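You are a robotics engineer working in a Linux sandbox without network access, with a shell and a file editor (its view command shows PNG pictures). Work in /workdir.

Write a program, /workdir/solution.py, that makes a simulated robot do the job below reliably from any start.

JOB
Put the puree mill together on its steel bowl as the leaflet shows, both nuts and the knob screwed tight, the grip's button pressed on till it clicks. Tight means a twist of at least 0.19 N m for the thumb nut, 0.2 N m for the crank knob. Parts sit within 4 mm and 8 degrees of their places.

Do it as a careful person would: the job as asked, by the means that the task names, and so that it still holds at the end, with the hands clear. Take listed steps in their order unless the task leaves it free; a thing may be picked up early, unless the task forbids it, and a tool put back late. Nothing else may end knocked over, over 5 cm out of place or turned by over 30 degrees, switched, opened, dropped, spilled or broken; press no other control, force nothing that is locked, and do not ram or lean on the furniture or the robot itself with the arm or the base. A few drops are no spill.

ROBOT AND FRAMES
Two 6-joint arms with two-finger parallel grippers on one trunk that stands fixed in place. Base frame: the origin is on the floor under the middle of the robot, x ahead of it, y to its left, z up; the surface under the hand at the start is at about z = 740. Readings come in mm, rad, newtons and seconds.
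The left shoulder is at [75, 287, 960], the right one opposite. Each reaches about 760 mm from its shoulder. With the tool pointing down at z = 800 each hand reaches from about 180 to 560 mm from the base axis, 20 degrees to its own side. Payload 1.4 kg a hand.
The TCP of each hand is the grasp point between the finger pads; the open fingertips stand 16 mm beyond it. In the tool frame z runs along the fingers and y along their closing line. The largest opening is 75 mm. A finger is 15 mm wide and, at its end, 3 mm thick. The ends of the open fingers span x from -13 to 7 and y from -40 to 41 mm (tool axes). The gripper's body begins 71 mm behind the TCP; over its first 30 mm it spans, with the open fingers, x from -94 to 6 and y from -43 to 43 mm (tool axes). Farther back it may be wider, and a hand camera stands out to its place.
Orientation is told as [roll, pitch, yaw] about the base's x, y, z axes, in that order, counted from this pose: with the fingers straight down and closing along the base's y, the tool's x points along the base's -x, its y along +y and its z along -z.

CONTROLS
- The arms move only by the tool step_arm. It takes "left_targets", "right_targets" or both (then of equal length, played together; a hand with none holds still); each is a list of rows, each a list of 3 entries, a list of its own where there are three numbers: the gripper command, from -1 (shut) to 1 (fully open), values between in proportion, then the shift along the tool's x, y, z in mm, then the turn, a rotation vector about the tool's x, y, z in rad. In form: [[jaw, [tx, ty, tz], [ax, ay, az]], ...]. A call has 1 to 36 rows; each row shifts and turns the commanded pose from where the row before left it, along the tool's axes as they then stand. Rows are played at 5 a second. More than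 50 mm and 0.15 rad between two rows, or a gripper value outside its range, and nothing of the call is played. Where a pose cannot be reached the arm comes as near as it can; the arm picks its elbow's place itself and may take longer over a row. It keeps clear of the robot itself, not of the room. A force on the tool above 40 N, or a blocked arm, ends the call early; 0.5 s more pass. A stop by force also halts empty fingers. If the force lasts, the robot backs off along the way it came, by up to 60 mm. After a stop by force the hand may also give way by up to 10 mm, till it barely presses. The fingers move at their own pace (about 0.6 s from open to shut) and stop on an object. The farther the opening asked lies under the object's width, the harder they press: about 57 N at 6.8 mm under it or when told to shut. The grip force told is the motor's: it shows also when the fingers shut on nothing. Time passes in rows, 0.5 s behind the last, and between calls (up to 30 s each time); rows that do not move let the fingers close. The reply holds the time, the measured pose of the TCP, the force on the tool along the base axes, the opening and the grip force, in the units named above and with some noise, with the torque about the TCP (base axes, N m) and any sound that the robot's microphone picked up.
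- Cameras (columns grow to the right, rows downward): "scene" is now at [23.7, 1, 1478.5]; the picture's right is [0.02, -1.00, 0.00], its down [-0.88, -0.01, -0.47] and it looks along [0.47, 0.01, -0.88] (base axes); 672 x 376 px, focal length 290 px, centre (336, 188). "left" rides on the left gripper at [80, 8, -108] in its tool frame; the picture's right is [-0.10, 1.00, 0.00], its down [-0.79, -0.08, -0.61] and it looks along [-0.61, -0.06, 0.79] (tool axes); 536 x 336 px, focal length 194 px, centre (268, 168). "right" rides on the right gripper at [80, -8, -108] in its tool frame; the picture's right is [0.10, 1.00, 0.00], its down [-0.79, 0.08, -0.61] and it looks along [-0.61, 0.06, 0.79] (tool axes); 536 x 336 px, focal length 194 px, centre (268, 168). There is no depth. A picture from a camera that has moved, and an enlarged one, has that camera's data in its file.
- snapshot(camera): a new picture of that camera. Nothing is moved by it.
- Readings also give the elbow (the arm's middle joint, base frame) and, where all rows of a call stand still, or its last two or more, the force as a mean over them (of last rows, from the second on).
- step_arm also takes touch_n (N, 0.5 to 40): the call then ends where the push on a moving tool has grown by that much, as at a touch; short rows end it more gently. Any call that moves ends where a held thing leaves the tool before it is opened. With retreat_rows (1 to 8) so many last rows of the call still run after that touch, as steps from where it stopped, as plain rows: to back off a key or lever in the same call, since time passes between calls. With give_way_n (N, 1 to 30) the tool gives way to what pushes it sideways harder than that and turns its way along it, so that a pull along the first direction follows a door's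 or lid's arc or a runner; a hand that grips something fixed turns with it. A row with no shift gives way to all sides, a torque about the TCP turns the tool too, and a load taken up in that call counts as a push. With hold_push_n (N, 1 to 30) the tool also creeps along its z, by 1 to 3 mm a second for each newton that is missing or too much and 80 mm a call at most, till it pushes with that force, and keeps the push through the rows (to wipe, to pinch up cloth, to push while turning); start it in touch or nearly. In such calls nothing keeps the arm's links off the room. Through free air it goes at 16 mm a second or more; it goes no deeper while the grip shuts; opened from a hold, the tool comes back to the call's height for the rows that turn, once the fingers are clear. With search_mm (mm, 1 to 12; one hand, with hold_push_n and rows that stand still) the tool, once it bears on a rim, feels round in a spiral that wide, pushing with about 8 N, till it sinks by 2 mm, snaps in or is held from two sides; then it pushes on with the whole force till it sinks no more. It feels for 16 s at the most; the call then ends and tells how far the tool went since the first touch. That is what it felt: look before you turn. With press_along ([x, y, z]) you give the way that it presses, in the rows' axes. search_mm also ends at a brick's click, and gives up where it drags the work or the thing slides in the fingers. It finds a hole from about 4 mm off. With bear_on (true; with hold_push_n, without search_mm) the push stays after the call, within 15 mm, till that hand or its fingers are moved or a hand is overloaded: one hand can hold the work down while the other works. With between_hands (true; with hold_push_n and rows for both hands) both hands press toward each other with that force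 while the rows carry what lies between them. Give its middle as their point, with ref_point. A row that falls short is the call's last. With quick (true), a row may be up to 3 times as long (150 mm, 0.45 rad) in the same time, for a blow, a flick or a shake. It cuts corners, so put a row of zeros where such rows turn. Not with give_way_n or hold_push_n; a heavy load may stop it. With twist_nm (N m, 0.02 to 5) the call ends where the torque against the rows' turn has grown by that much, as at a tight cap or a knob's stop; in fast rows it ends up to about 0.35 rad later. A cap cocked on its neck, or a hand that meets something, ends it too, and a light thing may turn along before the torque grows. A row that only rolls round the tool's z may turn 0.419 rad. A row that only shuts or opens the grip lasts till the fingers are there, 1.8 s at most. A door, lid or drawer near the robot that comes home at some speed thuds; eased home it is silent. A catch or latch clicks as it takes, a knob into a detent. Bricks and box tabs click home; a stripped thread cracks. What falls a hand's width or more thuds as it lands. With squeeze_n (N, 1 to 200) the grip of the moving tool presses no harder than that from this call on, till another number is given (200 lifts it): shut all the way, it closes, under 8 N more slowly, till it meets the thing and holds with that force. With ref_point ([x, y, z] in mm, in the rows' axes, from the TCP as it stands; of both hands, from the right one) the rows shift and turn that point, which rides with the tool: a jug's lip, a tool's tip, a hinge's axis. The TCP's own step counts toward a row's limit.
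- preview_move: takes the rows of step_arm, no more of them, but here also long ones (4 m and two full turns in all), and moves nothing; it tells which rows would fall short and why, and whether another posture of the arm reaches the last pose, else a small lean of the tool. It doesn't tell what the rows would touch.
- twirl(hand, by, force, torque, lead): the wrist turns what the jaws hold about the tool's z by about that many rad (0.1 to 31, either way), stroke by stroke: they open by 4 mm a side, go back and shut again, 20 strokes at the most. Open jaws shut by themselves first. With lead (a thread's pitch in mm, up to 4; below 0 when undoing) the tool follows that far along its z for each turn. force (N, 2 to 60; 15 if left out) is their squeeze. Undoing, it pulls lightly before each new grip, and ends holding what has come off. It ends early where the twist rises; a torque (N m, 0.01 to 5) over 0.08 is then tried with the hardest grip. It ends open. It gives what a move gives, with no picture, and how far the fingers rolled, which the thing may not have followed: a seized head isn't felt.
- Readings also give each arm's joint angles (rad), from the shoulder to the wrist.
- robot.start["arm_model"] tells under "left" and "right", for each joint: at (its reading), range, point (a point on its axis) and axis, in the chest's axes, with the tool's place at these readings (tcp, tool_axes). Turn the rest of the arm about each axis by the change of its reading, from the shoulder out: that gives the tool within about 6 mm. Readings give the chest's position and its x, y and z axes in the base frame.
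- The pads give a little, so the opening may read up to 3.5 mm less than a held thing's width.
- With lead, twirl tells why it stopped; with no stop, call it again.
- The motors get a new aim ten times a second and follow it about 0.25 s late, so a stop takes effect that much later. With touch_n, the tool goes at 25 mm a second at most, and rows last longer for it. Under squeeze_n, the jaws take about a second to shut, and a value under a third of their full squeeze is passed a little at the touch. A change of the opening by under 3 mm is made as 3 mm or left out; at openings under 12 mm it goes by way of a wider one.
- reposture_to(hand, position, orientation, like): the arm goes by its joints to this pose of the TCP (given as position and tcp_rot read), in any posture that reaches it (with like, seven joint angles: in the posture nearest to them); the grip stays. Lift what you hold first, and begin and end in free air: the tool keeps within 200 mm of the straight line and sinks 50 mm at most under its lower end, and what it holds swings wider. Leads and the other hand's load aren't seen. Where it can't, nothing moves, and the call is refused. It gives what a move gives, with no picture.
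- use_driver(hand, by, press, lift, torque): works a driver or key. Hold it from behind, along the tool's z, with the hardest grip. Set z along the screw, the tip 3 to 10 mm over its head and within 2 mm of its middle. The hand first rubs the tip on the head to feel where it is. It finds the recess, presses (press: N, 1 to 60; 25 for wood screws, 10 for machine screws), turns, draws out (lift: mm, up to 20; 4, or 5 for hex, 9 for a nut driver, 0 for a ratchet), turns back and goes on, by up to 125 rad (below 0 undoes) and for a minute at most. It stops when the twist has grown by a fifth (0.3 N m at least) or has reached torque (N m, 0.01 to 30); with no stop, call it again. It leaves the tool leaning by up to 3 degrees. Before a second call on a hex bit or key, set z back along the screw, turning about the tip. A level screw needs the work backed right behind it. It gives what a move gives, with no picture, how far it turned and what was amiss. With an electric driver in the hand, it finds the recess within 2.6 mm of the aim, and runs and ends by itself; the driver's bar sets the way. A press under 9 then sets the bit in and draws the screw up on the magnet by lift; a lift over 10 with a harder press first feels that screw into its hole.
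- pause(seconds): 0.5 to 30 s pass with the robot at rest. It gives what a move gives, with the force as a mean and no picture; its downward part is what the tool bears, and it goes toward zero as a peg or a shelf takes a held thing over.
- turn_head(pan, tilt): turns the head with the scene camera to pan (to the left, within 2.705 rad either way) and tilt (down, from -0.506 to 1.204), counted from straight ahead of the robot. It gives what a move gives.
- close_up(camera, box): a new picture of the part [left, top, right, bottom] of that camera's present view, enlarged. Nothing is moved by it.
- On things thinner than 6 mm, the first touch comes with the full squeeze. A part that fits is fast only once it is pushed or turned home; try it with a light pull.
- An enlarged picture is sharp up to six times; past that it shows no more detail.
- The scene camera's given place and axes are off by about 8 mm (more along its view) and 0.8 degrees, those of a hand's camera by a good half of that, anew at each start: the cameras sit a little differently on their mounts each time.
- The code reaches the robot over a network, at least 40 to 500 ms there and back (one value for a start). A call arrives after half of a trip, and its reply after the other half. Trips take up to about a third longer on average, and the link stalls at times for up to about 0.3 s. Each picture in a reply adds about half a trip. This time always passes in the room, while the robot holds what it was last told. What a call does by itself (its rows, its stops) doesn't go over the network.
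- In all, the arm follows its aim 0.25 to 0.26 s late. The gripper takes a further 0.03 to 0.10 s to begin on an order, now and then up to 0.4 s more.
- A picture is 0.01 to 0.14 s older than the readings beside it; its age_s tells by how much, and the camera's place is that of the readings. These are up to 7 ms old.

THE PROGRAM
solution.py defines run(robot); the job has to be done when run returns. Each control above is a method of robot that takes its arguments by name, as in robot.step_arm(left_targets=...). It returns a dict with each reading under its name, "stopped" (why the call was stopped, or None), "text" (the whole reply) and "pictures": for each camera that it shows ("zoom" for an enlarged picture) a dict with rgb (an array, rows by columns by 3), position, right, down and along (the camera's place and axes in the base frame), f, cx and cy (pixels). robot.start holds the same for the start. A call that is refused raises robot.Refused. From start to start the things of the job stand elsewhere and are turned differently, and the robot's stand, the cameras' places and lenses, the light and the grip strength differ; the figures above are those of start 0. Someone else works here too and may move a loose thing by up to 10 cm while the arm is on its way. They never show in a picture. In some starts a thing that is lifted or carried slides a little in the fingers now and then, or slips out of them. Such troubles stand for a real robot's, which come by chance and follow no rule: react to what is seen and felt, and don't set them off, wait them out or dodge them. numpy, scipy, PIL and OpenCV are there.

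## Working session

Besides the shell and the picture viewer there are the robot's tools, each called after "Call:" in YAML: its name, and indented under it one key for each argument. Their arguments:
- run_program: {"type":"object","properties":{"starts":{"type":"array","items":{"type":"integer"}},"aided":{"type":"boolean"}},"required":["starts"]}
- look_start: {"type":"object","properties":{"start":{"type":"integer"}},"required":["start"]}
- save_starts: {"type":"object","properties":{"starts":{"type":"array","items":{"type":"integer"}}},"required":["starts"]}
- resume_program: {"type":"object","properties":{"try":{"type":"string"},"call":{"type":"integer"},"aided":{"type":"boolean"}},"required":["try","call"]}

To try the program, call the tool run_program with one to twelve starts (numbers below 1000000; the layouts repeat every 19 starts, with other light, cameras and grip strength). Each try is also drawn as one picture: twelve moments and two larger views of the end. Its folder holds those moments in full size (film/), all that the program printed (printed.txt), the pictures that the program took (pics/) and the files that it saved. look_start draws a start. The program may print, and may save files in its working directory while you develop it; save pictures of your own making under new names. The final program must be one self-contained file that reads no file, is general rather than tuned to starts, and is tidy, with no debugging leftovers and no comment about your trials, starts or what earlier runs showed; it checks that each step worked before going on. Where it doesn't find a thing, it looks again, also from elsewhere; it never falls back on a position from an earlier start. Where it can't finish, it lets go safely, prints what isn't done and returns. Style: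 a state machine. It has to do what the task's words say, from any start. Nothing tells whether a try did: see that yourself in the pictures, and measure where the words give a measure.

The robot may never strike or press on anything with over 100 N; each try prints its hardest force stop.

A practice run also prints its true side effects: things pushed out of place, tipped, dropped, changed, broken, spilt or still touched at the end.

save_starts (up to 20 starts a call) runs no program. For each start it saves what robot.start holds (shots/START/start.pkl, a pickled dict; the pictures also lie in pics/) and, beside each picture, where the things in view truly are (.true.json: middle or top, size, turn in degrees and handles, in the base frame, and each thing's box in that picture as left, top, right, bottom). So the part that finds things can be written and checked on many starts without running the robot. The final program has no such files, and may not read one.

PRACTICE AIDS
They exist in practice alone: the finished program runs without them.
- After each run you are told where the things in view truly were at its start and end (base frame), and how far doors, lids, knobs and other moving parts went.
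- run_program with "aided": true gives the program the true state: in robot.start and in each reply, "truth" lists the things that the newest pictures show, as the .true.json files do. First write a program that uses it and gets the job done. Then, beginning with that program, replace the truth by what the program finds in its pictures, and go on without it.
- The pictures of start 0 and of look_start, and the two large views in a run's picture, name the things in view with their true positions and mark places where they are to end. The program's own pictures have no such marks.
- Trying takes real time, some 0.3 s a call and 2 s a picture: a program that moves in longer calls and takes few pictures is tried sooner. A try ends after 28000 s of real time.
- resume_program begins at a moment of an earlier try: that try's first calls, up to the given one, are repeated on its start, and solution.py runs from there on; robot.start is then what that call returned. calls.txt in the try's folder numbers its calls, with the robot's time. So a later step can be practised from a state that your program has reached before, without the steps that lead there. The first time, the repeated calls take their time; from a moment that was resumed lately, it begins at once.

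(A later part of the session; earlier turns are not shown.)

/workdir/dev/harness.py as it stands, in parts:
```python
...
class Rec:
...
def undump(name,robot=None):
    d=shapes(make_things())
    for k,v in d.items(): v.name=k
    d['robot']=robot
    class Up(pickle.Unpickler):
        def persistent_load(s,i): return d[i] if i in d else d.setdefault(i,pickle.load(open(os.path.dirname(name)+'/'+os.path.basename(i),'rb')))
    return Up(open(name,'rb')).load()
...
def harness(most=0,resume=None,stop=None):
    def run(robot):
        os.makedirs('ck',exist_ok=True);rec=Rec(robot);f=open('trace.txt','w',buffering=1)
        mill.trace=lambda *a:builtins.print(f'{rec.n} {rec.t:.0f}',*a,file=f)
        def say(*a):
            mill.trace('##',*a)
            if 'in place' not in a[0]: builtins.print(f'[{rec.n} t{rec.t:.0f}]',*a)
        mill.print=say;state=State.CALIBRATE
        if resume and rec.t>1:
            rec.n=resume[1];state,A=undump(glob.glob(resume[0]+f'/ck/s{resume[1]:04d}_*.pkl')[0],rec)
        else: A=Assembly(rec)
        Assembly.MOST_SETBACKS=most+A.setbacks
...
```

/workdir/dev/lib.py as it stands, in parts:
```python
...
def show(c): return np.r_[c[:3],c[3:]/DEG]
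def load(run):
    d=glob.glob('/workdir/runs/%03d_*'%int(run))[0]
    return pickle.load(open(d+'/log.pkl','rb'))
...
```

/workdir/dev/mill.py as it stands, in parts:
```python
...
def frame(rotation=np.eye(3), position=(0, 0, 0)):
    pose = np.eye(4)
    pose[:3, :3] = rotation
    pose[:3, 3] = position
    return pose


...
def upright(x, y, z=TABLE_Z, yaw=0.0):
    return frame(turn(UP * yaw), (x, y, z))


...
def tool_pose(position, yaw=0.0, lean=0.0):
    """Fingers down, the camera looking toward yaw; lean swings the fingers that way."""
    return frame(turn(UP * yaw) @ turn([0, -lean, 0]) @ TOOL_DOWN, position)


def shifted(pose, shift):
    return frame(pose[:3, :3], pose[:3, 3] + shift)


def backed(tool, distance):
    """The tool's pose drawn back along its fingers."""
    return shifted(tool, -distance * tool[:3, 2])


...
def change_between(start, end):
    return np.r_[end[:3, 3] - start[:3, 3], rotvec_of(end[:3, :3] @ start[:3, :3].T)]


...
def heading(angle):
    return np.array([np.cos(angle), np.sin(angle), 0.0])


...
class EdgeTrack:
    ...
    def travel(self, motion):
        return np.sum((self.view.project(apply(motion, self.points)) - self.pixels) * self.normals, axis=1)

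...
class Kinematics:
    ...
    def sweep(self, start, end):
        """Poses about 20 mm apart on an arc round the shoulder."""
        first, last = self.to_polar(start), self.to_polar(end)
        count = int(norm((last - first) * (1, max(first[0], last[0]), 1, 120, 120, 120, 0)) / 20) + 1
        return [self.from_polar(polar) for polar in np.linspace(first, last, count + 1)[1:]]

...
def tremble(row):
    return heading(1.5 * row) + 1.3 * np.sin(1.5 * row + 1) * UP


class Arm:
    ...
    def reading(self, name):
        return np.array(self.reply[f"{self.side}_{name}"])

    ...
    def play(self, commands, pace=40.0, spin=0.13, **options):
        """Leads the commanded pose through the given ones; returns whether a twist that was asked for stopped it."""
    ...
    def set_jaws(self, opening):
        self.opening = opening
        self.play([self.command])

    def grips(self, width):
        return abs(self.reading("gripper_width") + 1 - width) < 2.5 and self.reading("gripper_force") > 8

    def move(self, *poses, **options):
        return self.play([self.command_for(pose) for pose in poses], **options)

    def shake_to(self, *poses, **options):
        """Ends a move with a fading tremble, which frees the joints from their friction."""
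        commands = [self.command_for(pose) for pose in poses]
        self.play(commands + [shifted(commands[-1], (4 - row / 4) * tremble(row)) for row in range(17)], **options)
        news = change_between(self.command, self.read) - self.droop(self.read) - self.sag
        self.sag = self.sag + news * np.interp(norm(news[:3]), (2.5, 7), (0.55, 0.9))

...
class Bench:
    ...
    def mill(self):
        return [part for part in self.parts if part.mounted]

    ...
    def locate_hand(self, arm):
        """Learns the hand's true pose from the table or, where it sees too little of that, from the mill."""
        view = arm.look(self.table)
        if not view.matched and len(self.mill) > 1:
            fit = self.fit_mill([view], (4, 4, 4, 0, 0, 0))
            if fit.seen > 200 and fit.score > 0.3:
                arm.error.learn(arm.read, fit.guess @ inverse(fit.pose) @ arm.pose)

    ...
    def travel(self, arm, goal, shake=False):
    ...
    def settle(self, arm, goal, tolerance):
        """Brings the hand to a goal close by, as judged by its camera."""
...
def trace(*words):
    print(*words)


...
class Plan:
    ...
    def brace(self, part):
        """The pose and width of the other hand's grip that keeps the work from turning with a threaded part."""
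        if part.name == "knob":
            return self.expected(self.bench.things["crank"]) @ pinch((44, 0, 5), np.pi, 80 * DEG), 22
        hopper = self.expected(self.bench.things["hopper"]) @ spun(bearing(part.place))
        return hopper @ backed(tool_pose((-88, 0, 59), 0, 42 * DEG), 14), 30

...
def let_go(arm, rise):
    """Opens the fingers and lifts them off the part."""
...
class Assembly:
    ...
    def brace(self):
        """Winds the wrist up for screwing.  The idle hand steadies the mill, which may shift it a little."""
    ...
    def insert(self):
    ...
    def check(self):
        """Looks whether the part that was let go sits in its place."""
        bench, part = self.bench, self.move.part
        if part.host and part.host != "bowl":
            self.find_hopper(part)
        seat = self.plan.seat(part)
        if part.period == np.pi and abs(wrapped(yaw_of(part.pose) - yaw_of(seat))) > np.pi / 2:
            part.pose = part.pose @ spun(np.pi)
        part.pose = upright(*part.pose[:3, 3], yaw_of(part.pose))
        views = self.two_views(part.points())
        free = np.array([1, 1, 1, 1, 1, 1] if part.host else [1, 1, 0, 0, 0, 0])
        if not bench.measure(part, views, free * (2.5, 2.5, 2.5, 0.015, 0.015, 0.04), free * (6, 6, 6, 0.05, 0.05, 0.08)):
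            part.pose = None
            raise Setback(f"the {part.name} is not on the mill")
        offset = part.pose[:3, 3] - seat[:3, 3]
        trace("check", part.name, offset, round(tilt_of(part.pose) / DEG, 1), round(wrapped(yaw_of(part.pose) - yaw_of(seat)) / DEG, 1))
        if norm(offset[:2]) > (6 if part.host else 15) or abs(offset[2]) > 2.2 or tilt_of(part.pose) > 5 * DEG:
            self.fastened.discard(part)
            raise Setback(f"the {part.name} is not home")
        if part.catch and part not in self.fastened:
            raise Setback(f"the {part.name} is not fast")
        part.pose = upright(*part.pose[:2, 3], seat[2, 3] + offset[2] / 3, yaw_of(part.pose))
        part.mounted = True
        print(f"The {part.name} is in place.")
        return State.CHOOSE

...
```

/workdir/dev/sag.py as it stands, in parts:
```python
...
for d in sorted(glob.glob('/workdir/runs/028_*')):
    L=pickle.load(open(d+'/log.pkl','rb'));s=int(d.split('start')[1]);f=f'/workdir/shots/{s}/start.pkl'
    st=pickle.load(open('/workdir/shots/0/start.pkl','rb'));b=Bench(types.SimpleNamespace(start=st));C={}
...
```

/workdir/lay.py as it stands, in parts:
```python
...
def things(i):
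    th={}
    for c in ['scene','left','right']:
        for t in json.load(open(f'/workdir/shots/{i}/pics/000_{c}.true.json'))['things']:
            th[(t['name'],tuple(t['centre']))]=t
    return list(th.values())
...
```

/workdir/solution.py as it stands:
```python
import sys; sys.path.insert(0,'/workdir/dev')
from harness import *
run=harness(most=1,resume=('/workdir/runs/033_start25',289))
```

View /workdir/m.png

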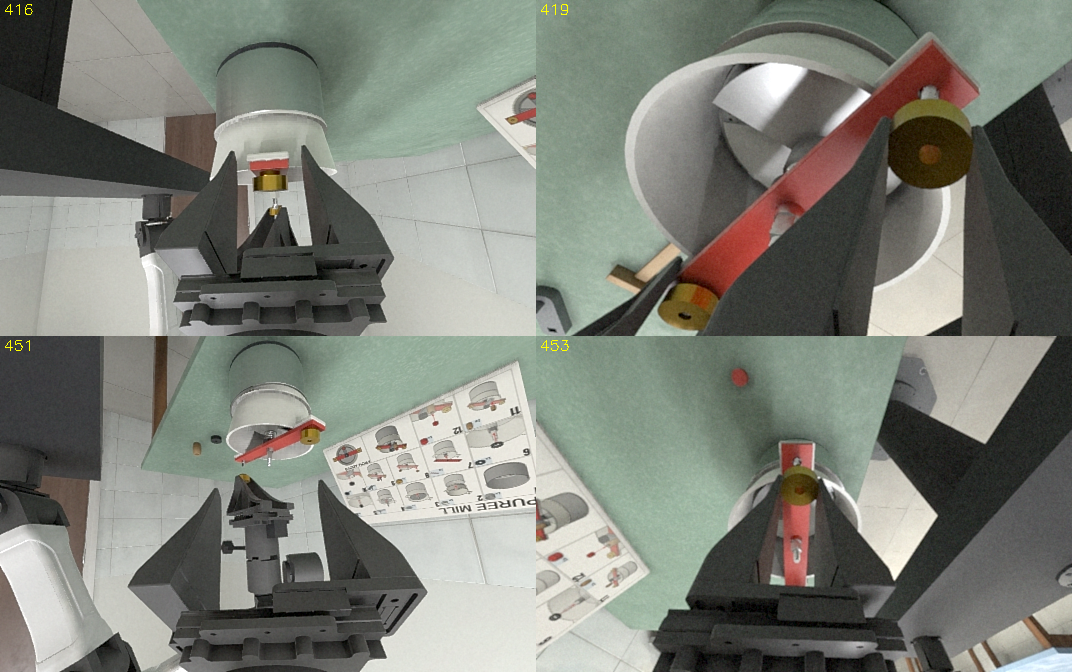

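```bash
cd /workdir && grep -H " hold " runs/028*/trace.txt runs/033*/trace.txt | sed -E 's/runs.//; s/.trace.txt//; s/ +/ /g' | cut -c1-110; for r in 029 030 031 032; do echo "### $r"; sed -n '3,40p' runs/${r}_start32/solution.py | cut -c1-200; cut -c1-200 runs/${r}_start32/printed.txt | head -24; done
```

```text
028_start25:118 230 hold hopper True [(0.62, 1565)] [-1.47 -0.77 -1.68 0.05 0.51 -0.89] [346.08 -58.89 827.87]
028_start25:153 298 hold disc True [(0.53, 565)] [ 0.36 1.35 3.67 -0.02 0.08 -0.03] [353.15 -59.64 890.46] 45.
028_start25:186 363 hold paddle True [(0.56, 1089)] [-0.47 -0.77 0.35 -0.16 -0.1 -0.56] [349.06 -60.8 886.48] 
028_start25:217 420 hold spring True [(0.51, 336)] [ 0.24 0.11 1.64 -1.38 -0.08 -0.02] [352.35 -59.02 918.92] 
028_start25:249 482 hold collar True [(0.65, 391)] [ 0.07 0.9 0.28 1.12 -0.45 0.01] [352.65 -58.37 919.21] 84.
028_start25:280 540 hold bar True [(0.77, 770)] [ 0.17 -0.87 -0.41 -0.26 0.59 -0.05] [350.29 -58.49 910.67] 90
028_start32:114 216 hold hopper True [(0.66, 2105)] [ 1.69 -4.32 -2.17 -1.83 -0.81 3.2 ] [341.6 -76.58 829.6 ]
028_start32:146 277 hold disc True [(0.65, 563)] [-0.01 -0.05 0.87 -0.07 0.08 0.05] [337.63 -73.75 884.81] 60.
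028_start32:171 336 hold disc True [(0.46, 520)] [ 0.76 1.5 6.68 0.52 -1.04 0.04] [339.72 -70.27 894.52] 60.1 
028_start38:98 221 hold hopper True [(0.52, 2062)] [-1.74 5.14 -0.58 3.75 0.29 -1.94] [334.83 -55.74 832.15] -
028_start38:128 293 hold disc True [(0.52, 566)] [ 0.37 1.25 -0.07 1.65 -0.3 0.11] [338.65 -59.06 888.32] 60.3
028_start38:163 375 hold paddle True [(0.51, 1088)] [ 0.1 0.21 2.32 0.17 -0.05 -0.62] [341. -59.27 891.89] 37.
033_start25:110 212 hold hopper True [(0.61, 1591)] [-1.24 0.58 -2.11 0.37 0.51 -0.66] [356.83 -49.09 829.05] 
033_start25:136 262 hold disc True [(0.54, 587)] [-0.06 -0.8 -0.98 0.02 0.17 0.03] [361.13 -51.66 885.36] 59.7
033_start25:165 306 hold paddle True [(0.53, 1073)] [ 0.64 0.38 1.24 -0.18 -0.45 -0.42] [363.37 -49.5 891.99] 
033_start25:198 361 hold spring True [(0.51, 336)] [-0. 1.73 1. 1.19 -0.39 -0. ] [362.96 -46.94 916.5 ] -63.8 
033_start25:231 419 hold collar True [(0.64, 385)] [ 0.01 0.14 0.46 0.68 -0.37 -0.01] [362.85 -48.2 919.82] 85
033_start25:264 474 hold bar True [(0.8, 781)] [-0.07 -0.29 -0.86 -0.19 0.52 -0.21] [361.54 -48.95 912.09] 89.
033_start25:295 526 hold left nut True [(0.68, 256)] [ 0.09 -0.39 -0.4 0.02 -0.17 0. ] [362.11 35.62 896.95] -
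### 029
def tt(A):
    T=A.robot.truth;return [(T[n][0]['centre'],T[n][0]['yaw'],T[n][0]['tilt']) for n in('disc','hopper')]
_wd=mill.work_down
def wd(b,arm,seat):
    A=types.SimpleNamespace(robot=b.robot);_p=arm.play
    def play(*a,**k):
        r=_p(*a,**k);print(b.robot.n,arm.reading('position'),arm.reading('ft_force'),*tt(A));return r
    arm.play=play
    for i,off in enumerate([(0,0),(0,0),(1.5,0),(0,1.5),(-1.5,0)]):
        s=shifted(seat,np.r_[off,0]);ok=_wd(b,arm,s);print(ok)
        if not ok: break
        arm.shake_to(shifted(s,24*UP)@inverse(arm.hold),pace=5)
    raise KeyError
mill.work_down=wd
run=harness(resume=('/workdir/runs/028_start32',146))
153 [348.3 -69.1 846. ] [-5.  -5.3 -1.8] ([345.0, -73.0, 834.0], -115.0, 1) ([344.0, -73.0, 842.0], -90.0, 0)
154 [340.  -69.6 834.5] [-3.4 -2.8 -1. ] ([336.0, -74.0, 825.0], -120.0, 2) ([336.0, -74.0, 843.0], -89.0, 0)
155 [338.8 -65.7 830.2] [-2.7  0.2 -1.3] ([335.0, -67.0, 825.0], -114.0, 2) ([334.0, -66.0, 842.0], -83.0, 0)
True
156 [342.  -60.1 859. ] [-2.6  0.7  0.1] ([338.0, -59.0, 855.0], -113.0, 2) ([333.0, -58.0, 849.0], -88.0, 20)
157 [343.4 -61.2 852.3] [-4.9  1.9  0.5] ([340.0, -60.0, 848.0], -114.0, 1) ([335.0, -61.0, 851.0], -88.0, 19)
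159 [344.2 -62.7 854.9] [-0.8  4.2 -1.5] ([340.0, -61.0, 850.0], -114.0, 1) ([337.0, -59.0, 850.0], -91.0, 20)
160 [345.5 -62.3 850.9] [-2.3  3.7  1.6] ([342.0, -61.0, 847.0], -114.0, 1) ([338.0, -61.0, 851.0], -90.0, 18)
162 [345.3 -63.6 853.8] [-5.8 -1.6 -2.3] ([342.0, -63.0, 849.0], -114.0, 1) ([339.0, -60.0, 849.0], -92.0, 19)
163 [346.8 -63.  849.5] [-3.1  2.   0.7] ([343.0, -62.0, 845.0], -114.0, 0) ([339.0, -62.0, 849.0], -90.0, 18)
165 [346.6 -64.8 853. ] [ 2.3  7.4 -0.8] ([343.0, -64.0, 848.0], -114.0, 1) ([339.0, -62.0, 849.0], -91.0, 19)
166 [347.7 -63.5 848.8] [-2.4  2.2  1.9] ([344.0, -63.0, 844.0], -114.0, 0) ([340.0, -63.0, 850.0], -90.0, 17)
False
Traceback (most recent call last):
  File "/workdir/dev/harness.py", line 87, in run
    try: A.run(state)
         ~~~~~^^^^^^^
  File "/workdir/dev/mill.py", line 1925, in run
    state = getattr(self, state.name.lower())()
  File "/workdir/dev/harness.py", line 64, in h
    return g(a)
  File "/workdir/dev/mill.py", line 2047, in insert
    home = work_down(bench, arm, seat)
  File "solution.py", line 15, in wd
### 030
def tt(A):
    T=A.robot.truth;return [(T[n][0]['centre'],T[n][0]['yaw'],T[n][0]['tilt']) for n in('disc','hopper')]
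def wd(b,arm,seat):
    A=types.SimpleNamespace(robot=b.robot);_p=arm.play
    def play(*a,**k):
        r=_p(*a,**k);print(b.robot.t,arm.reading('position'),arm.reading('ft_force'),arm.reading('gripper_width'),*tt(A));return r
    arm.play=play
    T=lambda z,x=0,y=0:shifted(seat,(x,y,z))@inverse(arm.hold)
    for i in range(2): arm.shake_to(T(30))
    for z in (18,12,8,4,0,-3): arm.move(T(z),pace=2)
    for x,y in ((3,0),(0,3),(-3,0),(0,-3),(8,0),(0,0)): arm.move(T(-3,x,y),pace=2)
    for z in (10,25): arm.move(T(z),pace=2)
    raise Setback('x')
mill.work_down=wd
run=harness(resume=('/workdir/runs/028_start32',146))
295.6 [347.1 -67.8 862.8] [-0.4 -0.5 -2.7] 11.0 ([344.0, -72.0, 850.0], -115.0, 0) ([344.0, -73.0, 842.0], -90.0, 0)
299.8 [348.5 -68.1 864.8] [ 0.6 -0.5 -1.3] 11.0 ([346.0, -73.0, 852.0], -115.0, 0) ([344.0, -73.0, 842.0], -90.0, 0)
302.0 [346.2 -68.7 853.1] [ 2.2  0.9 -0.2] 11.0 ([344.0, -74.0, 841.0], -115.0, 0) ([344.0, -73.0, 842.0], -90.0, 0)
303.4 [347.9 -69.3 847.4] [0.8 0.8 0.8] 11.0 ([345.0, -73.0, 835.0], -115.0, 0) ([344.0, -73.0, 842.0], -90.0, 0)
304.6 [348.1 -68.7 842.8] [0.2 0.  0.2] 11.0 ([345.0, -73.0, 831.0], -115.0, 0) ([344.0, -73.0, 842.0], -90.0, 0)
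305.8 [347.6 -69.1 838.6] [ 0.2  0.4 -1.2] 11.0 ([344.0, -74.0, 826.0], -115.0, 0) ([344.0, -73.0, 842.0], -90.0, 0)
307.0 [347.2 -69.  835.4] [ 0.1 -0.3  0. ] 11.0 ([344.0, -74.0, 823.0], -115.0, 0) ([344.0, -73.0, 842.0], -90.0, 0)
308.0 [349.  -68.3 832.9] [0.1 0.1 0.5] 11.0 ([346.0, -73.0, 826.0], -117.0, 1) ([346.0, -72.0, 842.0], -93.0, 0)
308.9 [350.  -69.1 829.2] [-1.1 -1.2 -1.3] 11.0 ([346.0, -73.0, 823.0], -117.0, 1) ([346.0, -72.0, 842.0], -93.0, 0)
310.1 [348.4 -67.5 829.3] [-2.1 -0.6  0. ] 11.0 ([345.0, -72.0, 823.0], -117.0, 1) ([346.0, -72.0, 842.0], -93.0, 0)
311.3 [350.3 -68.4 830.7] [ 1.2  0.9 -0.1] 11.0 ([348.0, -74.0, 826.0], -124.0, 2) ([350.0, -74.0, 842.0], -121.0, 0)
312.5 [351.  -70.7 829.7] [ 1.4 -0.1 -0.8] 11.0 ([348.0, -75.0, 825.0], -124.0, 2) ([349.0, -74.0, 842.0], -121.0, 0)
314.1 [354.  -70.3 830.3] [-2.1 -0.7 -0.3] 11.0 ([350.0, -74.0, 826.0], -124.0, 1) ([349.0, -74.0, 842.0], -121.0, 0)
315.5 [350.  -69.3 827.5] [ 2.3  1.7 -1.5] 11.0 ([348.0, -75.0, 822.0], -124.0, 1) ([349.0, -74.0, 842.0], -121.0, 0)
317.5 [349.2 -69.5 839.7] [-3.  -2.9 -1.4] 11.0 ([347.0, -74.0, 835.0], -124.0, 1) ([349.0, -73.0, 842.0], -112.0, 0)
319.7 [354.4 -69.  857.4] [ 3.5  1.7 -1.8] 11.5 ([352.0, -74.0, 852.0], -132.0, 4) ([356.0, -73.0, 850.0], -112.0, 8)
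[168 t320] Setback: x.
Traceback (most recent call last):
  File "/workdir/dev/harness.py", line 87, in run
    try: A.run(state)
         ~~~~~^^^^^^^
  File "/workdir/dev/mill.py", line 1925, in run
    state = getattr(self, state.name.lower())()
  File "/workdir/dev/harness.py", line 62, in h
### 031
def tt(A):
    T=A.robot.truth;return [(*T[n][0]['centre'],T[n][0]['yaw'],T[n][0]['tilt']) for n in('disc','hopper')]
def wd(b,arm,seat):
    A=types.SimpleNamespace(robot=b.robot);_p=arm.play
    def play(*a,**k):
        r=_p(*a,**k);print(b.robot.t,arm.reading('position'),*tt(A),arm.reply.get('heard') or '');return r
    arm.play=play
    T=lambda z,x=0,y=0:shifted(seat,(x,y,z))@inverse(arm.hold)
    arm.move(T(14),pace=2)
    arm.set_jaws(15)
    arm.move(T(0),pace=2)
    for i in range(2): arm.shake_to(T(0))
    arm.set_jaws(0)
    for i in range(2): arm.shake_to(T(0))
    sys.exit()
mill.work_down=wd
run=harness(resume=('/workdir/runs/028_start32',146))
288.5 [347.5 -67.6 849.1] (345.0, -72.0, 837.0, -115.0, 0) (344.0, -73.0, 842.0, -90.0, 0) 
289.8 [351.1 -66.7 850.6] (351.0, -70.0, 820.0, -142.0, 0) (350.0, -70.0, 842.0, -111.0, 0) 
292.0 [349.5 -68.2 838.5] (349.0, -69.0, 820.0, -142.0, 0) (350.0, -70.0, 842.0, -111.0, 0) 
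296.1 [348.2 -68.5 835.5] (348.0, -69.0, 820.0, -143.0, 0) (349.0, -70.0, 842.0, -111.0, 0) 
300.4 [349.7 -68.4 833.2] (350.0, -66.0, 821.0, -135.0, 0) (352.0, -67.0, 842.0, -109.0, 0) 
301.3 [350.8 -68.1 834. ] (351.0, -66.0, 822.0, -135.0, 1) (351.0, -66.0, 842.0, -109.0, 0) 
305.5 [351.6 -70.2 833.3] (352.0, -69.0, 823.0, -133.0, 1) (353.0, -69.0, 842.0, -113.0, 0) 
309.7 [352.3 -71.3 832.8] (353.0, -71.0, 823.0, -131.0, 1) (355.0, -71.0, 842.0, -117.0, 0) 
### 032
def tt(A):
    T=A.robot.truth;return [tuple(int(v) for v in(*T[n][0]['centre'],T[n][0]['yaw'],T[n][0]['tilt'])) for n in('disc','hopper','bowl')]
def wd(b,arm,seat):
    A=types.SimpleNamespace(robot=b.robot);_p=arm.play
    def say(t): print(t,*tt(A),arm.reply.get('heard') or '')
    h0=np.array(tt(A)[1][:2])
    T=lambda z:shifted(seat,(*(np.array(tt(A)[1][:2])-h0),z))@inverse(arm.hold)
    arm.move(T(4),pace=2);say('down')
    for i in range(3):
        arm.set_jaws(30);say('drop')
        b.robot.pause(seconds=3);say('pause')
        arm.shake_to(T(0));say('shake')
        arm.set_jaws(0);say('grip')
        arm.move(T(8+3*i),pace=2);say('lift')
    sys.exit()
mill.work_down=wd
run=harness(resume=('/workdir/runs/028_start32',146))
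down (345, -71, 830, -116, 8) (343, -73, 842, -89, 0) (343, -73, 777, -158, 0) 
drop (344, -73, 820, -116, 0) (343, -73, 842, -89, 0) (343, -73, 777, -158, 0) 
pause (344, -73, 820, -116, 0) (343, -73, 842, -89, 0) (343, -73, 777, -158, 0) 
shake (344, -73, 820, -116, 0) (343, -73, 842, -89, 0) (343, -73, 777, -158, 0) 
grip (345, -73, 821, -116, 0) (344, -73, 842, -89, 0) (343, -73, 777, -158, 0) 
lift (346, -72, 826, -119, 2) (346, -71, 842, -99, 0) (347, -70, 777, -156, 0) 
drop (346, -72, 820, -119, 0) (346, -71, 842, -99, 0) (347, -70, 777, -156, 0) 
pause (346, -72, 820, -119, 0) (346, -71, 842, -99, 0) (347, -70, 777, -156, 0) 
shake (346, -72, 820, -119, 0) (346, -71, 842, -99, 0) (347, -70, 777, -156, 0) 
grip (346, -72, 821, -119, 0) (346, -71, 842, -99, 0) (347, -70, 777, -156, 0) 
lift (346, -70, 827, -120, 1) (346, -68, 842, -95, 0) (346, -69, 777, -156, 0) 
drop (346, -69, 820, -120, 0) (346, -68, 842, -95, 0) (346, -69, 777, -156, 0) 
pause (346, -69, 820, -120, 0) (346, -68, 842, -95, 0) (346, -69, 777, -156, 0) 
shake (346, -69, 820, -120, 0) (346, -68, 842, -95, 0) (346, -69, 777, -156, 0) 
grip (346, -69, 821, -120, 0) (346, -68, 842, -95, 0) (346, -69, 777, -156, 0) 
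lift (345, -70, 829, -120, 1) (345, -69, 842, -101, 0) (346, -69, 777, -156, 0) 
```

```bash
cd /workdir && cat > dev/xp.py <<'E'
from harness import *
def begin(robot,run,call):
    rec=Rec(robot,call);f=open('trace.txt','w',buffering=1)
    mill.trace=lambda *a:print(f'{rec.n} {rec.t:.0f}',*a,file=f)
    st,A=undump(glob.glob(f'/workdir/runs/{run}/ck/s{call:04d}_*.pkl')[0],rec)
    for a in A.bench.arms: a.__dict__.setdefault('brace',None)
    return A
def state(A,*names):
    T=A.robot.truth;return {n:tuple(int(v) for v in(*T[n][0]['centre'],T[n][0]['yaw'],T[n][0]['tilt'])) for n in names}
class Teller:
    def __init__(s,A,*names): s.A,s.names=A,names;s.last=state(A,*names);print(s.last)
    def __call__(s,tag,arm=None):
        now=state(s.A,*s.names);d={n:tuple(int(x) for x in np.subtract(now[n],s.last[n])) for n in now};s.last=now
        print(tag,*([] if arm is None else [np.round(arm.reading('ft_force')).astype(int)]),*[f'{n}{v}'.replace(' ','') for n,v in d.items() if max(map(abs,v))>1],end='; ')
E
cat > solution.py <<'E'
import sys; sys.path.insert(0,'/workdir/dev')
from xp import *
def run(robot):
    A=begin(robot,'033_start25',289);b=A.bench;L,R=b.arms;H=b.things['hopper'];nut=b.things['left nut']
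    say=Teller(A,'hopper','bowl','disc','bar')
    pose,w=A.plan.brace(nut);R.opening=50
    R.shake_to(*R.kinematics.sweep(R.pose,backed(pose,70))[::-2][::-1],backed(pose,40));b.locate_hand(R)
    for i in range(12):
        x,y,z,yaw,tilt=say.last['hopper']
        if tilt>3: break
        H.pose=upright(x+1.5,y,800.3,(yaw-1)*DEG);pose,w=A.plan.brace(nut)
        try:
            R.shake_to(shifted(pose,((-1,0,1)[i%3],0,0)));R.set_jaws(0);say('shut',R)
            c=R.command;R.play([c]*25);say('hold',R)
            R.play([shifted(c,3*tremble(r)) for r in range(25)]+[c]);say('wig',R)
            R.play([shifted(c,6*heading(r*.25)) for r in range(25)]+[c]);say('circ',R)
        except Setback as e: say(str(e)[22:100],R)
        R.set_jaws(50);say('open');print()
E
```

```text
(no output)
```

Call:
resume_program:
  try: "033_start25"
  call: 289
  aided: true

```text
start 25: the program ran to its end; ended at 548 s after 8 calls; force stops 0; side effects: mill nut0 is still touched; picture: runs/035_start25/film.png
truly, at the start (base frame, mm): mill bowl middle [546.0, 11.0, 777.0], turned -14.0 degrees; mill hopper middle [568.0, 311.0, 782.0], turned 98.0 degrees; sieve disc middle [576.0, -170.0, 757.0], turned 131.0 degrees; mill paddle middle [582.0, -412.0, 788.0], turned -3.0 degrees; mill spring middle [409.0, 110.0, 747.0], turned -75.0 degrees; thrust collar middle [480.0, -290.0, 743.0], turned 92.0 degrees; cross bar middle [362.0, 207.0, 757.0], turned -91.0 degrees; mill crank middle [341.0, 46.0, 767.0], turned -78.0 degrees; wooden grip middle [369.0, -349.0, 757.0], turned 87.0 degrees; thumb nut middle [387.0, -32.0, 747.0], turned 43.0 degrees; thumb nut middle [454.0, -346.0, 747.0], turned -147.0 degrees; crank knob middle [635.0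, -292.0, 747.0], turned 54.0 degrees; grip button middle [456.0, -181.0, 747.0], turned 146.0 degrees; bar rest middle [362.0, 207.0, 747.0], turned -91.0 degrees
truly, at the end (base frame, mm): mill bowl middle [360.0, -54.0, 777.0], turned -85.0 degrees; mill hopper middle [360.0, -54.0, 849.0], turned 91.0 degrees; mill paddle middle [359.0, -59.0, 860.0], turned 44.0 degrees; cross bar middle [358.0, -62.0, 875.0], turned -89.0 degrees; mill crank middle [402.0, 370.0, 767.0], turned -59.0 degrees; wooden grip middle [369.0, -349.0, 757.0], turned 87.0 degrees; thumb nut middle [434.0, 301.0, 768.0], turned 80.0 degrees; thumb nut middle [454.0, -346.0, 747.0], turned -147.0 degrees; crank knob middle [399.0, -285.0, 747.0], turned 63.0 degrees; bar rest middle [362.0, 207.0, 747.0], turned -91.0 degrees
{'hopper': (361, -49, 842, 91, 0), 'bowl': (360, -49, 777, -78, 0), 'disc': (362, -49, 820, -163, 0), 'bar': (362, -49, 869, -89, 0)}
shut [-2 -2  5] hopper(5,-5,13,-1,2) bowl(0,-5,0,-6,0) disc(6,-4,14,-4,2) bar(4,-5,13,-1,2); hold [ 0 -3  5] hopper(1,4,0,0,1) disc(1,3,-1,0,1) bar(1,3,0,0,1); wig [-2 -2  4] hopper(0,2,-1,1,0) disc(-1,3,0,1,0) bar(-1,2,-1,1,0); circ [ 5 -2  3] hopper(-5,3,0,0,0) disc(-5,4,0,-1,0) bar(-3,3,0,0,0); open hopper(-2,-9,-5,0,12) disc(-2,-7,-5,0,12) bar(-5,-16,-6,0,12);
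```

```bash
cd /workdir; cat > solution.py <<'E'
import sys; sys.path.insert(0,'/workdir/dev')
from xp import *
def run(robot):
    A=begin(robot,'033_start25',289);b=A.bench;L,R=b.arms;H=b.things['hopper'];nut=b.things['left nut']
    say=Teller(A,'hopper','bowl','disc')
    pose,w=A.plan.brace(nut);R.opening=50
    R.shake_to(*R.kinematics.sweep(R.pose,backed(pose,70))[::-2][::-1],backed(pose,40));b.locate_hand(R)
    x,y,z,yaw,tilt=say.last['hopper']
    H.pose=upright(x+1.5,y,800.3,(yaw-1)*DEG);pose,w=A.plan.brace(nut)
    R.shake_to(shifted(pose,(-1,0,0)));say('at');print(R.reading('position'),R.reading('tcp_rot'),show(change_between(pose,R.pose)));robot.snapshot(camera='right')
    for op in (40,36,33,30,27,24,0,50,0,50,0,50,0):
        R.set_jaws(op);say(op,R);print(R.reading('position'),R.reading('tcp_rot'),R.reading('gripper_width'),R.reading('gripper_force'));robot.snapshot(camera='right')
        if say.last['hopper'][2]>845: break
E
```

```text
(no output)
```

Call:
resume_program:
  try: "033_start25"
  call: 289
  aided: true

```text
start 25: the program ran to its end; ended at 544 s after 30 calls; force stops 0; side effects: mill hopper is still touched; mill nut0 is still touched; picture: runs/036_start25/film.png
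truly, at the start (base frame, mm): mill bowl middle [546.0, 11.0, 777.0], turned -14.0 degrees; mill hopper middle [568.0, 311.0, 782.0], turned 98.0 degrees; sieve disc middle [576.0, -170.0, 757.0], turned 131.0 degrees; mill paddle middle [582.0, -412.0, 788.0], turned -3.0 degrees; mill spring middle [409.0, 110.0, 747.0], turned -75.0 degrees; thrust collar middle [480.0, -290.0, 743.0], turned 92.0 degrees; cross bar middle [362.0, 207.0, 757.0], turned -91.0 degrees; mill crank middle [341.0, 46.0, 767.0], turned -78.0 degrees; wooden grip middle [369.0, -349.0, 757.0], turned 87.0 degrees; thumb nut middle [387.0, -32.0, 747.0], turned 43.0 degrees; thumb nut middle [454.0, -346.0, 747.0], turned -147.0 degrees; crank knob middle [635.0, -292.0, 747.0], turned 54.0 degrees; grip button middle [456.0, -181.0, 747.0], turned 146.0 degrees; bar rest middle [362.0, 207.0, 747.0], turned -91.0 degrees
truly, at the end (base frame, mm): mill bowl middle [360.0, -49.0, 777.0], turned -78.0 degrees; mill hopper middle [361.0, -49.0, 842.0], turned 91.0 degrees; sieve disc middle [362.0, -49.0, 820.0], turned -163.0 degrees; mill paddle middle [362.0, -48.0, 854.0], turned 42.0 degrees; cross bar middle [361.0, -49.0, 869.0], turned -89.0 degrees; mill crank middle [402.0, 370.0, 767.0], turned -59.0 degrees; wooden grip middle [369.0, -349.0, 757.0], turned 87.0 degrees; thumb nut middle [434.0, 301.0, 768.0], turned 80.0 degrees; thumb nut middle [454.0, -346.0, 747.0], turned -147.0 degrees; crank knob middle [399.0, -285.0, 747.0], turned 63.0 degrees; bar rest middle [362.0, 207.0, 747.0], turned -91.0 degrees
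{'hopper': (361, -49, 842, 91, 0), 'bowl': (360, -49, 777, -78, 0), 'disc': (362, -49, 820, -163, 0)}
at; [ 363.2 -143.3  869.3] [-0.02 -0.75  1.62] [-1.3   0.13  0.21  0.06 -0.28 -0.  ]
40 [-1  0  0]; [ 363.4 -143.4  869.3] [-0.02 -0.75  1.62] 40.0 0.0
36 [0 1 1]; [ 363.4 -143.5  869.3] [-0.02 -0.75  1.62] 36.0 0.1
33 [1 0 1]; [ 363.4 -143.5  869.3] [-0.02 -0.75  1.62] 33.0 0.1
30 [1 0 0]; [ 363.7 -143.2  869.3] [-0.02 -0.75  1.62] 30.0 0.5
27 [-1  0 -1]; [ 364.  -143.5  869.3] [-0.02 -0.75  1.62] 29.7 30.2
24 [-1  0  1]; [ 364.  -143.4  869.3] [-0.02 -0.75  1.62] 29.5 53.2
0 [-1  0  0]; [ 364.  -143.4  869.3] [-0.02 -0.75  1.62] 29.5 53.1
50 [-2  0  0]; [ 364.  -143.4  869.3] [-0.02 -0.75  1.62] 49.6 0.1
0 [-2  0  0]; [ 364.  -143.4  869.3] [-0.02 -0.75  1.62] 29.5 53.8
50 [-2  0 -1]; [ 364.  -143.4  869.3] [-0.02 -0.75  1.62] 49.6 0.0
0 [-2  0  0]; [ 364.  -143.4  869.3] [-0.02 -0.75  1.62] 29.5 53.6
50 [-2  1  1]; [ 364.  -143.4  869.3] [-0.02 -0.75  1.62] 49.6 0.1
0 [-1  1  0]; [ 364.  -143.4  869.3] [-0.02 -0.75  1.62] 29.5 54.0
```

```bash
cd /workdir; cat > solution.py <<'E'
import sys; sys.path.insert(0,'/workdir/dev')
from xp import *
def run(robot):
    A=begin(robot,'033_start25',289);b=A.bench;L,R=b.arms;H=b.things['hopper'];nut=b.things['left nut']
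    say=Teller(A,'hopper','bowl','disc')
    pose,w=A.plan.brace(nut);R.opening=50
    R.shake_to(*R.kinematics.sweep(R.pose,backed(pose,70))[::-2][::-1],backed(pose,40));b.locate_hand(R)
    R.shake_to(pose)
    for op in (36,33,30,27,0): R.set_jaws(op)
    c=R.command;p0=R.reading('position')
    def go(tag,*ds):
        for d in ds:
            R.play([shifted(c,d)],pace=1);s=state(A,'hopper','bowl','disc');print(d,np.round(R.reading('position')-p0,1),np.round(R.reading('ft_force')),*[str(v).replace(' ','') for v in s.values()])
            if s['hopper'][2]>847: sys.exit()
    go('down',(0,0,-5),(0,0,-10),(0,0,0))
    go('x',(5,0,0),(-5,0,0),(10,0,0),(-10,0,0),(0,0,0))
    go('y',(0,4,0),(0,8,0),(0,-4,0),(0,-8,0),(0,0,0))
    go('up',(0,0,4),(0,0,8),(0,0,0),(0,0,8),(0,0,0))
E
```

```text
(no output)
```

Call:
resume_program:
  try: "033_start25"
  call: 289
  aided: true

```text
start 25: the program crashed; ended at 536 s after 9 calls; force stops 1, the hardest at 40 N; side effects: mill hopper is still touched; mill nut0 is still touched; picture: runs/037_start25/film.png
truly, at the start (base frame, mm): mill bowl middle [546.0, 11.0, 777.0], turned -14.0 degrees; mill hopper middle [568.0, 311.0, 782.0], turned 98.0 degrees; sieve disc middle [576.0, -170.0, 757.0], turned 131.0 degrees; mill paddle middle [582.0, -412.0, 788.0], turned -3.0 degrees; mill spring middle [409.0, 110.0, 747.0], turned -75.0 degrees; thrust collar middle [480.0, -290.0, 743.0], turned 92.0 degrees; cross bar middle [362.0, 207.0, 757.0], turned -91.0 degrees; mill crank middle [341.0, 46.0, 767.0], turned -78.0 degrees; wooden grip middle [369.0, -349.0, 757.0], turned 87.0 degrees; thumb nut middle [387.0, -32.0, 747.0], turned 43.0 degrees; thumb nut middle [454.0, -346.0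, 747.0], turned -147.0 degrees; crank knob middle [635.0, -292.0, 747.0], turned 54.0 degrees; grip button middle [456.0, -181.0, 747.0], turned 146.0 degrees; bar rest middle [362.0, 207.0, 747.0], turned -91.0 degrees
truly, at the end (base frame, mm): mill bowl middle [360.0, -50.0, 777.0], turned -80.0 degrees; mill hopper middle [360.0, -51.0, 844.0], turned 92.0 degrees; sieve disc middle [361.0, -50.0, 822.0], turned -158.0 degrees; mill paddle middle [360.0, -51.0, 856.0], turned 47.0 degrees; cross bar middle [359.0, -52.0, 871.0], turned -88.0 degrees; mill crank middle [402.0, 370.0, 767.0], turned -59.0 degrees; wooden grip middle [369.0, -349.0, 757.0], turned 87.0 degrees; thumb nut middle [434.0, 301.0, 768.0], turned 80.0 degrees; thumb nut middle [454.0, -346.0, 747.0], turned -147.0 degrees; crank knob middle [399.0, -285.0, 747.0], turned 63.0 degrees; bar rest middle [362.0, 207.0, 747.0], turned -91.0 degrees
{'hopper': (361, -49, 842, 91, 0), 'bowl': (360, -49, 777, -78, 0), 'disc': (362, -49, 820, -163, 0)}
Traceback (most recent call last):
  File "solution.py", line 15, in run
    go('down',(0,0,-5),(0,0,-10),(0,0,0))
    ~~^^^^^^^^^^^^^^^^^^^^^^^^^^^^^^^^^^^
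  File "solution.py", line 13, in go
    R.play([shifted(c,d)],pace=1);s=state(A,'hopper','bowl','disc');print(d,np.round(R.reading('position')-p0,1),np.round(R.reading('ft_force')),*[str(v).replace(' ','') for v in s.values()])
    ~~~~~~^^^^^^^^^^^^^^^^^^^^^^^
  File "/workdir/dev/mill.py", line 1174, in play
    raise Setback(f"the {self.side} arm stopped: {stopped or 'out of reach'}")
mill.Setback: the right arm stopped: stopped in row 4 (right hand): the force on the tool passed its limit at 40 N (the readings are from after the stop); the commanded pose is now the measured one
```

```bash
cd /workdir && cat > dev/kicks.py <<'E'
"""kicks.py run/start... : jumps of the bowl and hopper once the bowl is placed"""
import pickle,sys,glob,numpy as np
for a in sys.argv[1:]:
  for d in sorted(glob.glob('/workdir/runs/'+a.replace('/','_start')+'*')):
    L=pickle.load(open(d+'/log.pkl','rb'));st={};since={}
    for l in open(d+'/trace.txt'):
        w=l.split()
        if len(w)>3 and w[2]=='==': st[int(w[0])]=' '.join(w[3:4]+w[5:7]).split(' [')[0]
        if 'is in place' in l: since['mill '+w[4]]=int(w[0])
    last={};out=[]
    for n,name,k,r in L:
        o=[]
        for t in r.get('truth') or []:
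            if t['name'] in('mill bowl','mill hopper'):
                v=np.array([*t['centre'],t['yaw'],t['tilt']]);c=v-last.get(t['name'],v);last[t['name']]=v
                if np.abs(c).max()>1 and n>since.get(t['name'],9999): o.append(t['name'][5]+str(c.astype(int).tolist()).replace(' ',''))
        if o: out.append(f"{n} {st[max(x for x in st if x<n)]} "+' '.join(o))
    print(d[14:],'; '.join(out))
E
python3 dev/kicks.py 028 033 034
```

```text
028_start22 
028_start25 
028_start32 154 INSERT disc b[16,8,0,-15,0] h[15,8,0,-19,0]; 157 INSERT disc h[0,-1,0,-19,0]; 159 INSERT disc b[23,17,2,-3,2] h[21,16,3,7,3]; 160 INSERT disc b[17,-23,-2,337,-2] h[-33,-20,11,95,0]; 163 INSERT disc h[-5,0,-2,-1,7]; 164 INSERT disc h[4,-1,2,1,-7]; 166 INSERT disc h[-4,-1,-2,-1,20]; 167 ALIGN disc h[0,1,0,3,-3]
028_start38 
033_start22 
033_start25 303 INSERT left nut b[-1,-3,0,-2,0] h[-3,-2,0,-2,0]; 337 SCREW left nut b[15,-9,0,14,0] h[14,-9,0,9,0]; 339 SCREW left nut b[8,-5,0,2,0] h[8,-5,0,1,0]; 344 SCREW left nut h[0,-2,0,-9,0]
033_start29 
033_start38 
034_start25 
```

```bash
cd /workdir; cat > solution.py <<'E'
import sys; sys.path.insert(0,'/workdir/dev')
from xp import *
def run(robot):
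    A=begin(robot,'033_start25',289);b=A.bench;L,R=b.arms;H=b.things['hopper'];nut=b.things['left nut']
    say=Teller(A,'hopper','bowl','disc','bar')
    L.move(shifted(L.pose,-24*UP),pace=6);let_go(L,30)
    P=H.pose@tool_pose((17,0,72),np.pi,55*DEG)@frame(position=(-6,0,-16));L.opening=0
    b.travel(L,shifted(P,45*UP),shake=True);b.locate_hand(L);b.settle(L,shifted(P,6*UP),1.3)
    L.hold=frame(position=(6,0,16))
    for f in (3,10,20):
        L.load=-f;L.move(P,pace=6);say(f'press{f}',L);print(show(change_between(P,L.pose)))
    pose,w=A.plan.brace(nut);R.opening=50
    R.shake_to(*R.kinematics.sweep(R.pose,backed(pose,70))[::-2][::-1],backed(pose,40));b.locate_hand(R)
    for i in range(6):
        if say.last['hopper'][4]>3: break
        try:
            R.shake_to(shifted(pose,((-1,0,1.5)[i%3],0,0)));R.set_jaws(0);say('shut',R)
            c=R.command;R.play([shifted(c,(0,0,-5)),shifted(c,(0,0,5)),c],pace=1);say('ud',R)
            R.play([shifted(c,3*tremble(r)) for r in range(25)]+[c]);say('wig',R)
            R.play([shifted(c,6*heading(r*.25)) for r in range(25)]+[c]);say('circ',R)
        except Setback as e: say(str(e)[22:100],R);break
        R.set_jaws(50);say('open',L);print()
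    L.load=0;L.move(shifted(P,5*UP),pace=6);say('off',L)
E
```

```text
(no output)
```

Call:
resume_program:
  try: "033_start25"
  call: 289
  aided: true

```text
start 25: the program ran to its end; ended at 596 s after 26 calls; force stops 1, the hardest at 203 N; side effects: mill hopper is still touched; picture: runs/038_start25/film.png
truly, at the start (base frame, mm): mill bowl middle [546.0, 11.0, 777.0], turned -14.0 degrees; mill hopper middle [568.0, 311.0, 782.0], turned 98.0 degrees; sieve disc middle [576.0, -170.0, 757.0], turned 131.0 degrees; mill paddle middle [582.0, -412.0, 788.0], turned -3.0 degrees; mill spring middle [409.0, 110.0, 747.0], turned -75.0 degrees; thrust collar middle [480.0, -290.0, 743.0], turned 92.0 degrees; cross bar middle [362.0, 207.0, 757.0], turned -91.0 degrees; mill crank middle [341.0, 46.0, 767.0], turned -78.0 degrees; wooden grip middle [369.0, -349.0, 757.0], turned 87.0 degrees; thumb nut middle [387.0, -32.0, 747.0], turned 43.0 degrees; thumb nut middle [454.0, -346.0, 747.0], turned -147.0 degrees; crank knob middle [635.0, -292.0, 747.0], turned 54.0 degrees; grip button middle [456.0, -181.0, 747.0], turned 146.0 degrees; bar rest middle [362.0, 207.0, 747.0], turned -91.0 degrees
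truly, at the end (base frame, mm): mill bowl middle [359.0, -51.0, 777.0], turned -80.0 degrees; mill hopper middle [356.0, -52.0, 847.0], turned 92.0 degrees; mill paddle middle [354.0, -52.0, 853.0], turned 39.0 degrees; cross bar middle [353.0, -53.0, 874.0], turned -88.0 degrees; mill crank middle [402.0, 370.0, 767.0], turned -59.0 degrees; wooden grip middle [369.0, -349.0, 757.0], turned 87.0 degrees; thumb nut middle [433.0, 301.0, 747.0], turned 80.0 degrees; thumb nut middle [454.0, -346.0, 747.0], turned -147.0 degrees; crank knob middle [399.0, -285.0, 747.0], turned 63.0 degrees; bar rest middle [362.0, 207.0, 747.0], turned -91.0 degrees
{'hopper': (361, -49, 842, 91, 0), 'bowl': (360, -49, 777, -78, 0), 'disc': (362, -49, 820, -163, 0), 'bar': (362, -49, 869, -89, 0)}
press3 [0 0 4]; [-0.53 -0.17  1.54 -0.16 -0.33 -0.09]
press10 [-3  2 11]; [-1.79 -0.37 -1.33 -0.43  0.65 -0.21]
press20 [-4  9 25]; [-3.29 -0.69 -9.57 -0.79  4.65 -0.08]
shut [0 0 3]; ud [-1 -1  0]; wig [2 2 0] hopper(3,1,0,-1,0) bowl(4,2,0,-3,0) disc(3,1,0,-3,0) bar(3,1,0,-1,0); circ [ 3 -2  2] hopper(0,-2,0,1,0) bowl(0,-2,0,1,0) bar(0,-2,0,1,0); open [-4  9 25]; 
shut [-2  0  1]; ud [0 0 0]; wig [-3 -1 -1];  stopped in row 10 (left hand): the force on the tool passed its limit at 203  [-1  0  0] hopper(-9,-2,5,1,5) bowl(-5,-2,0,0,0) disc(-5,2,-56,0,0) bar(-12,-2,5,1,5); off [ 2 -2 -2];
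```

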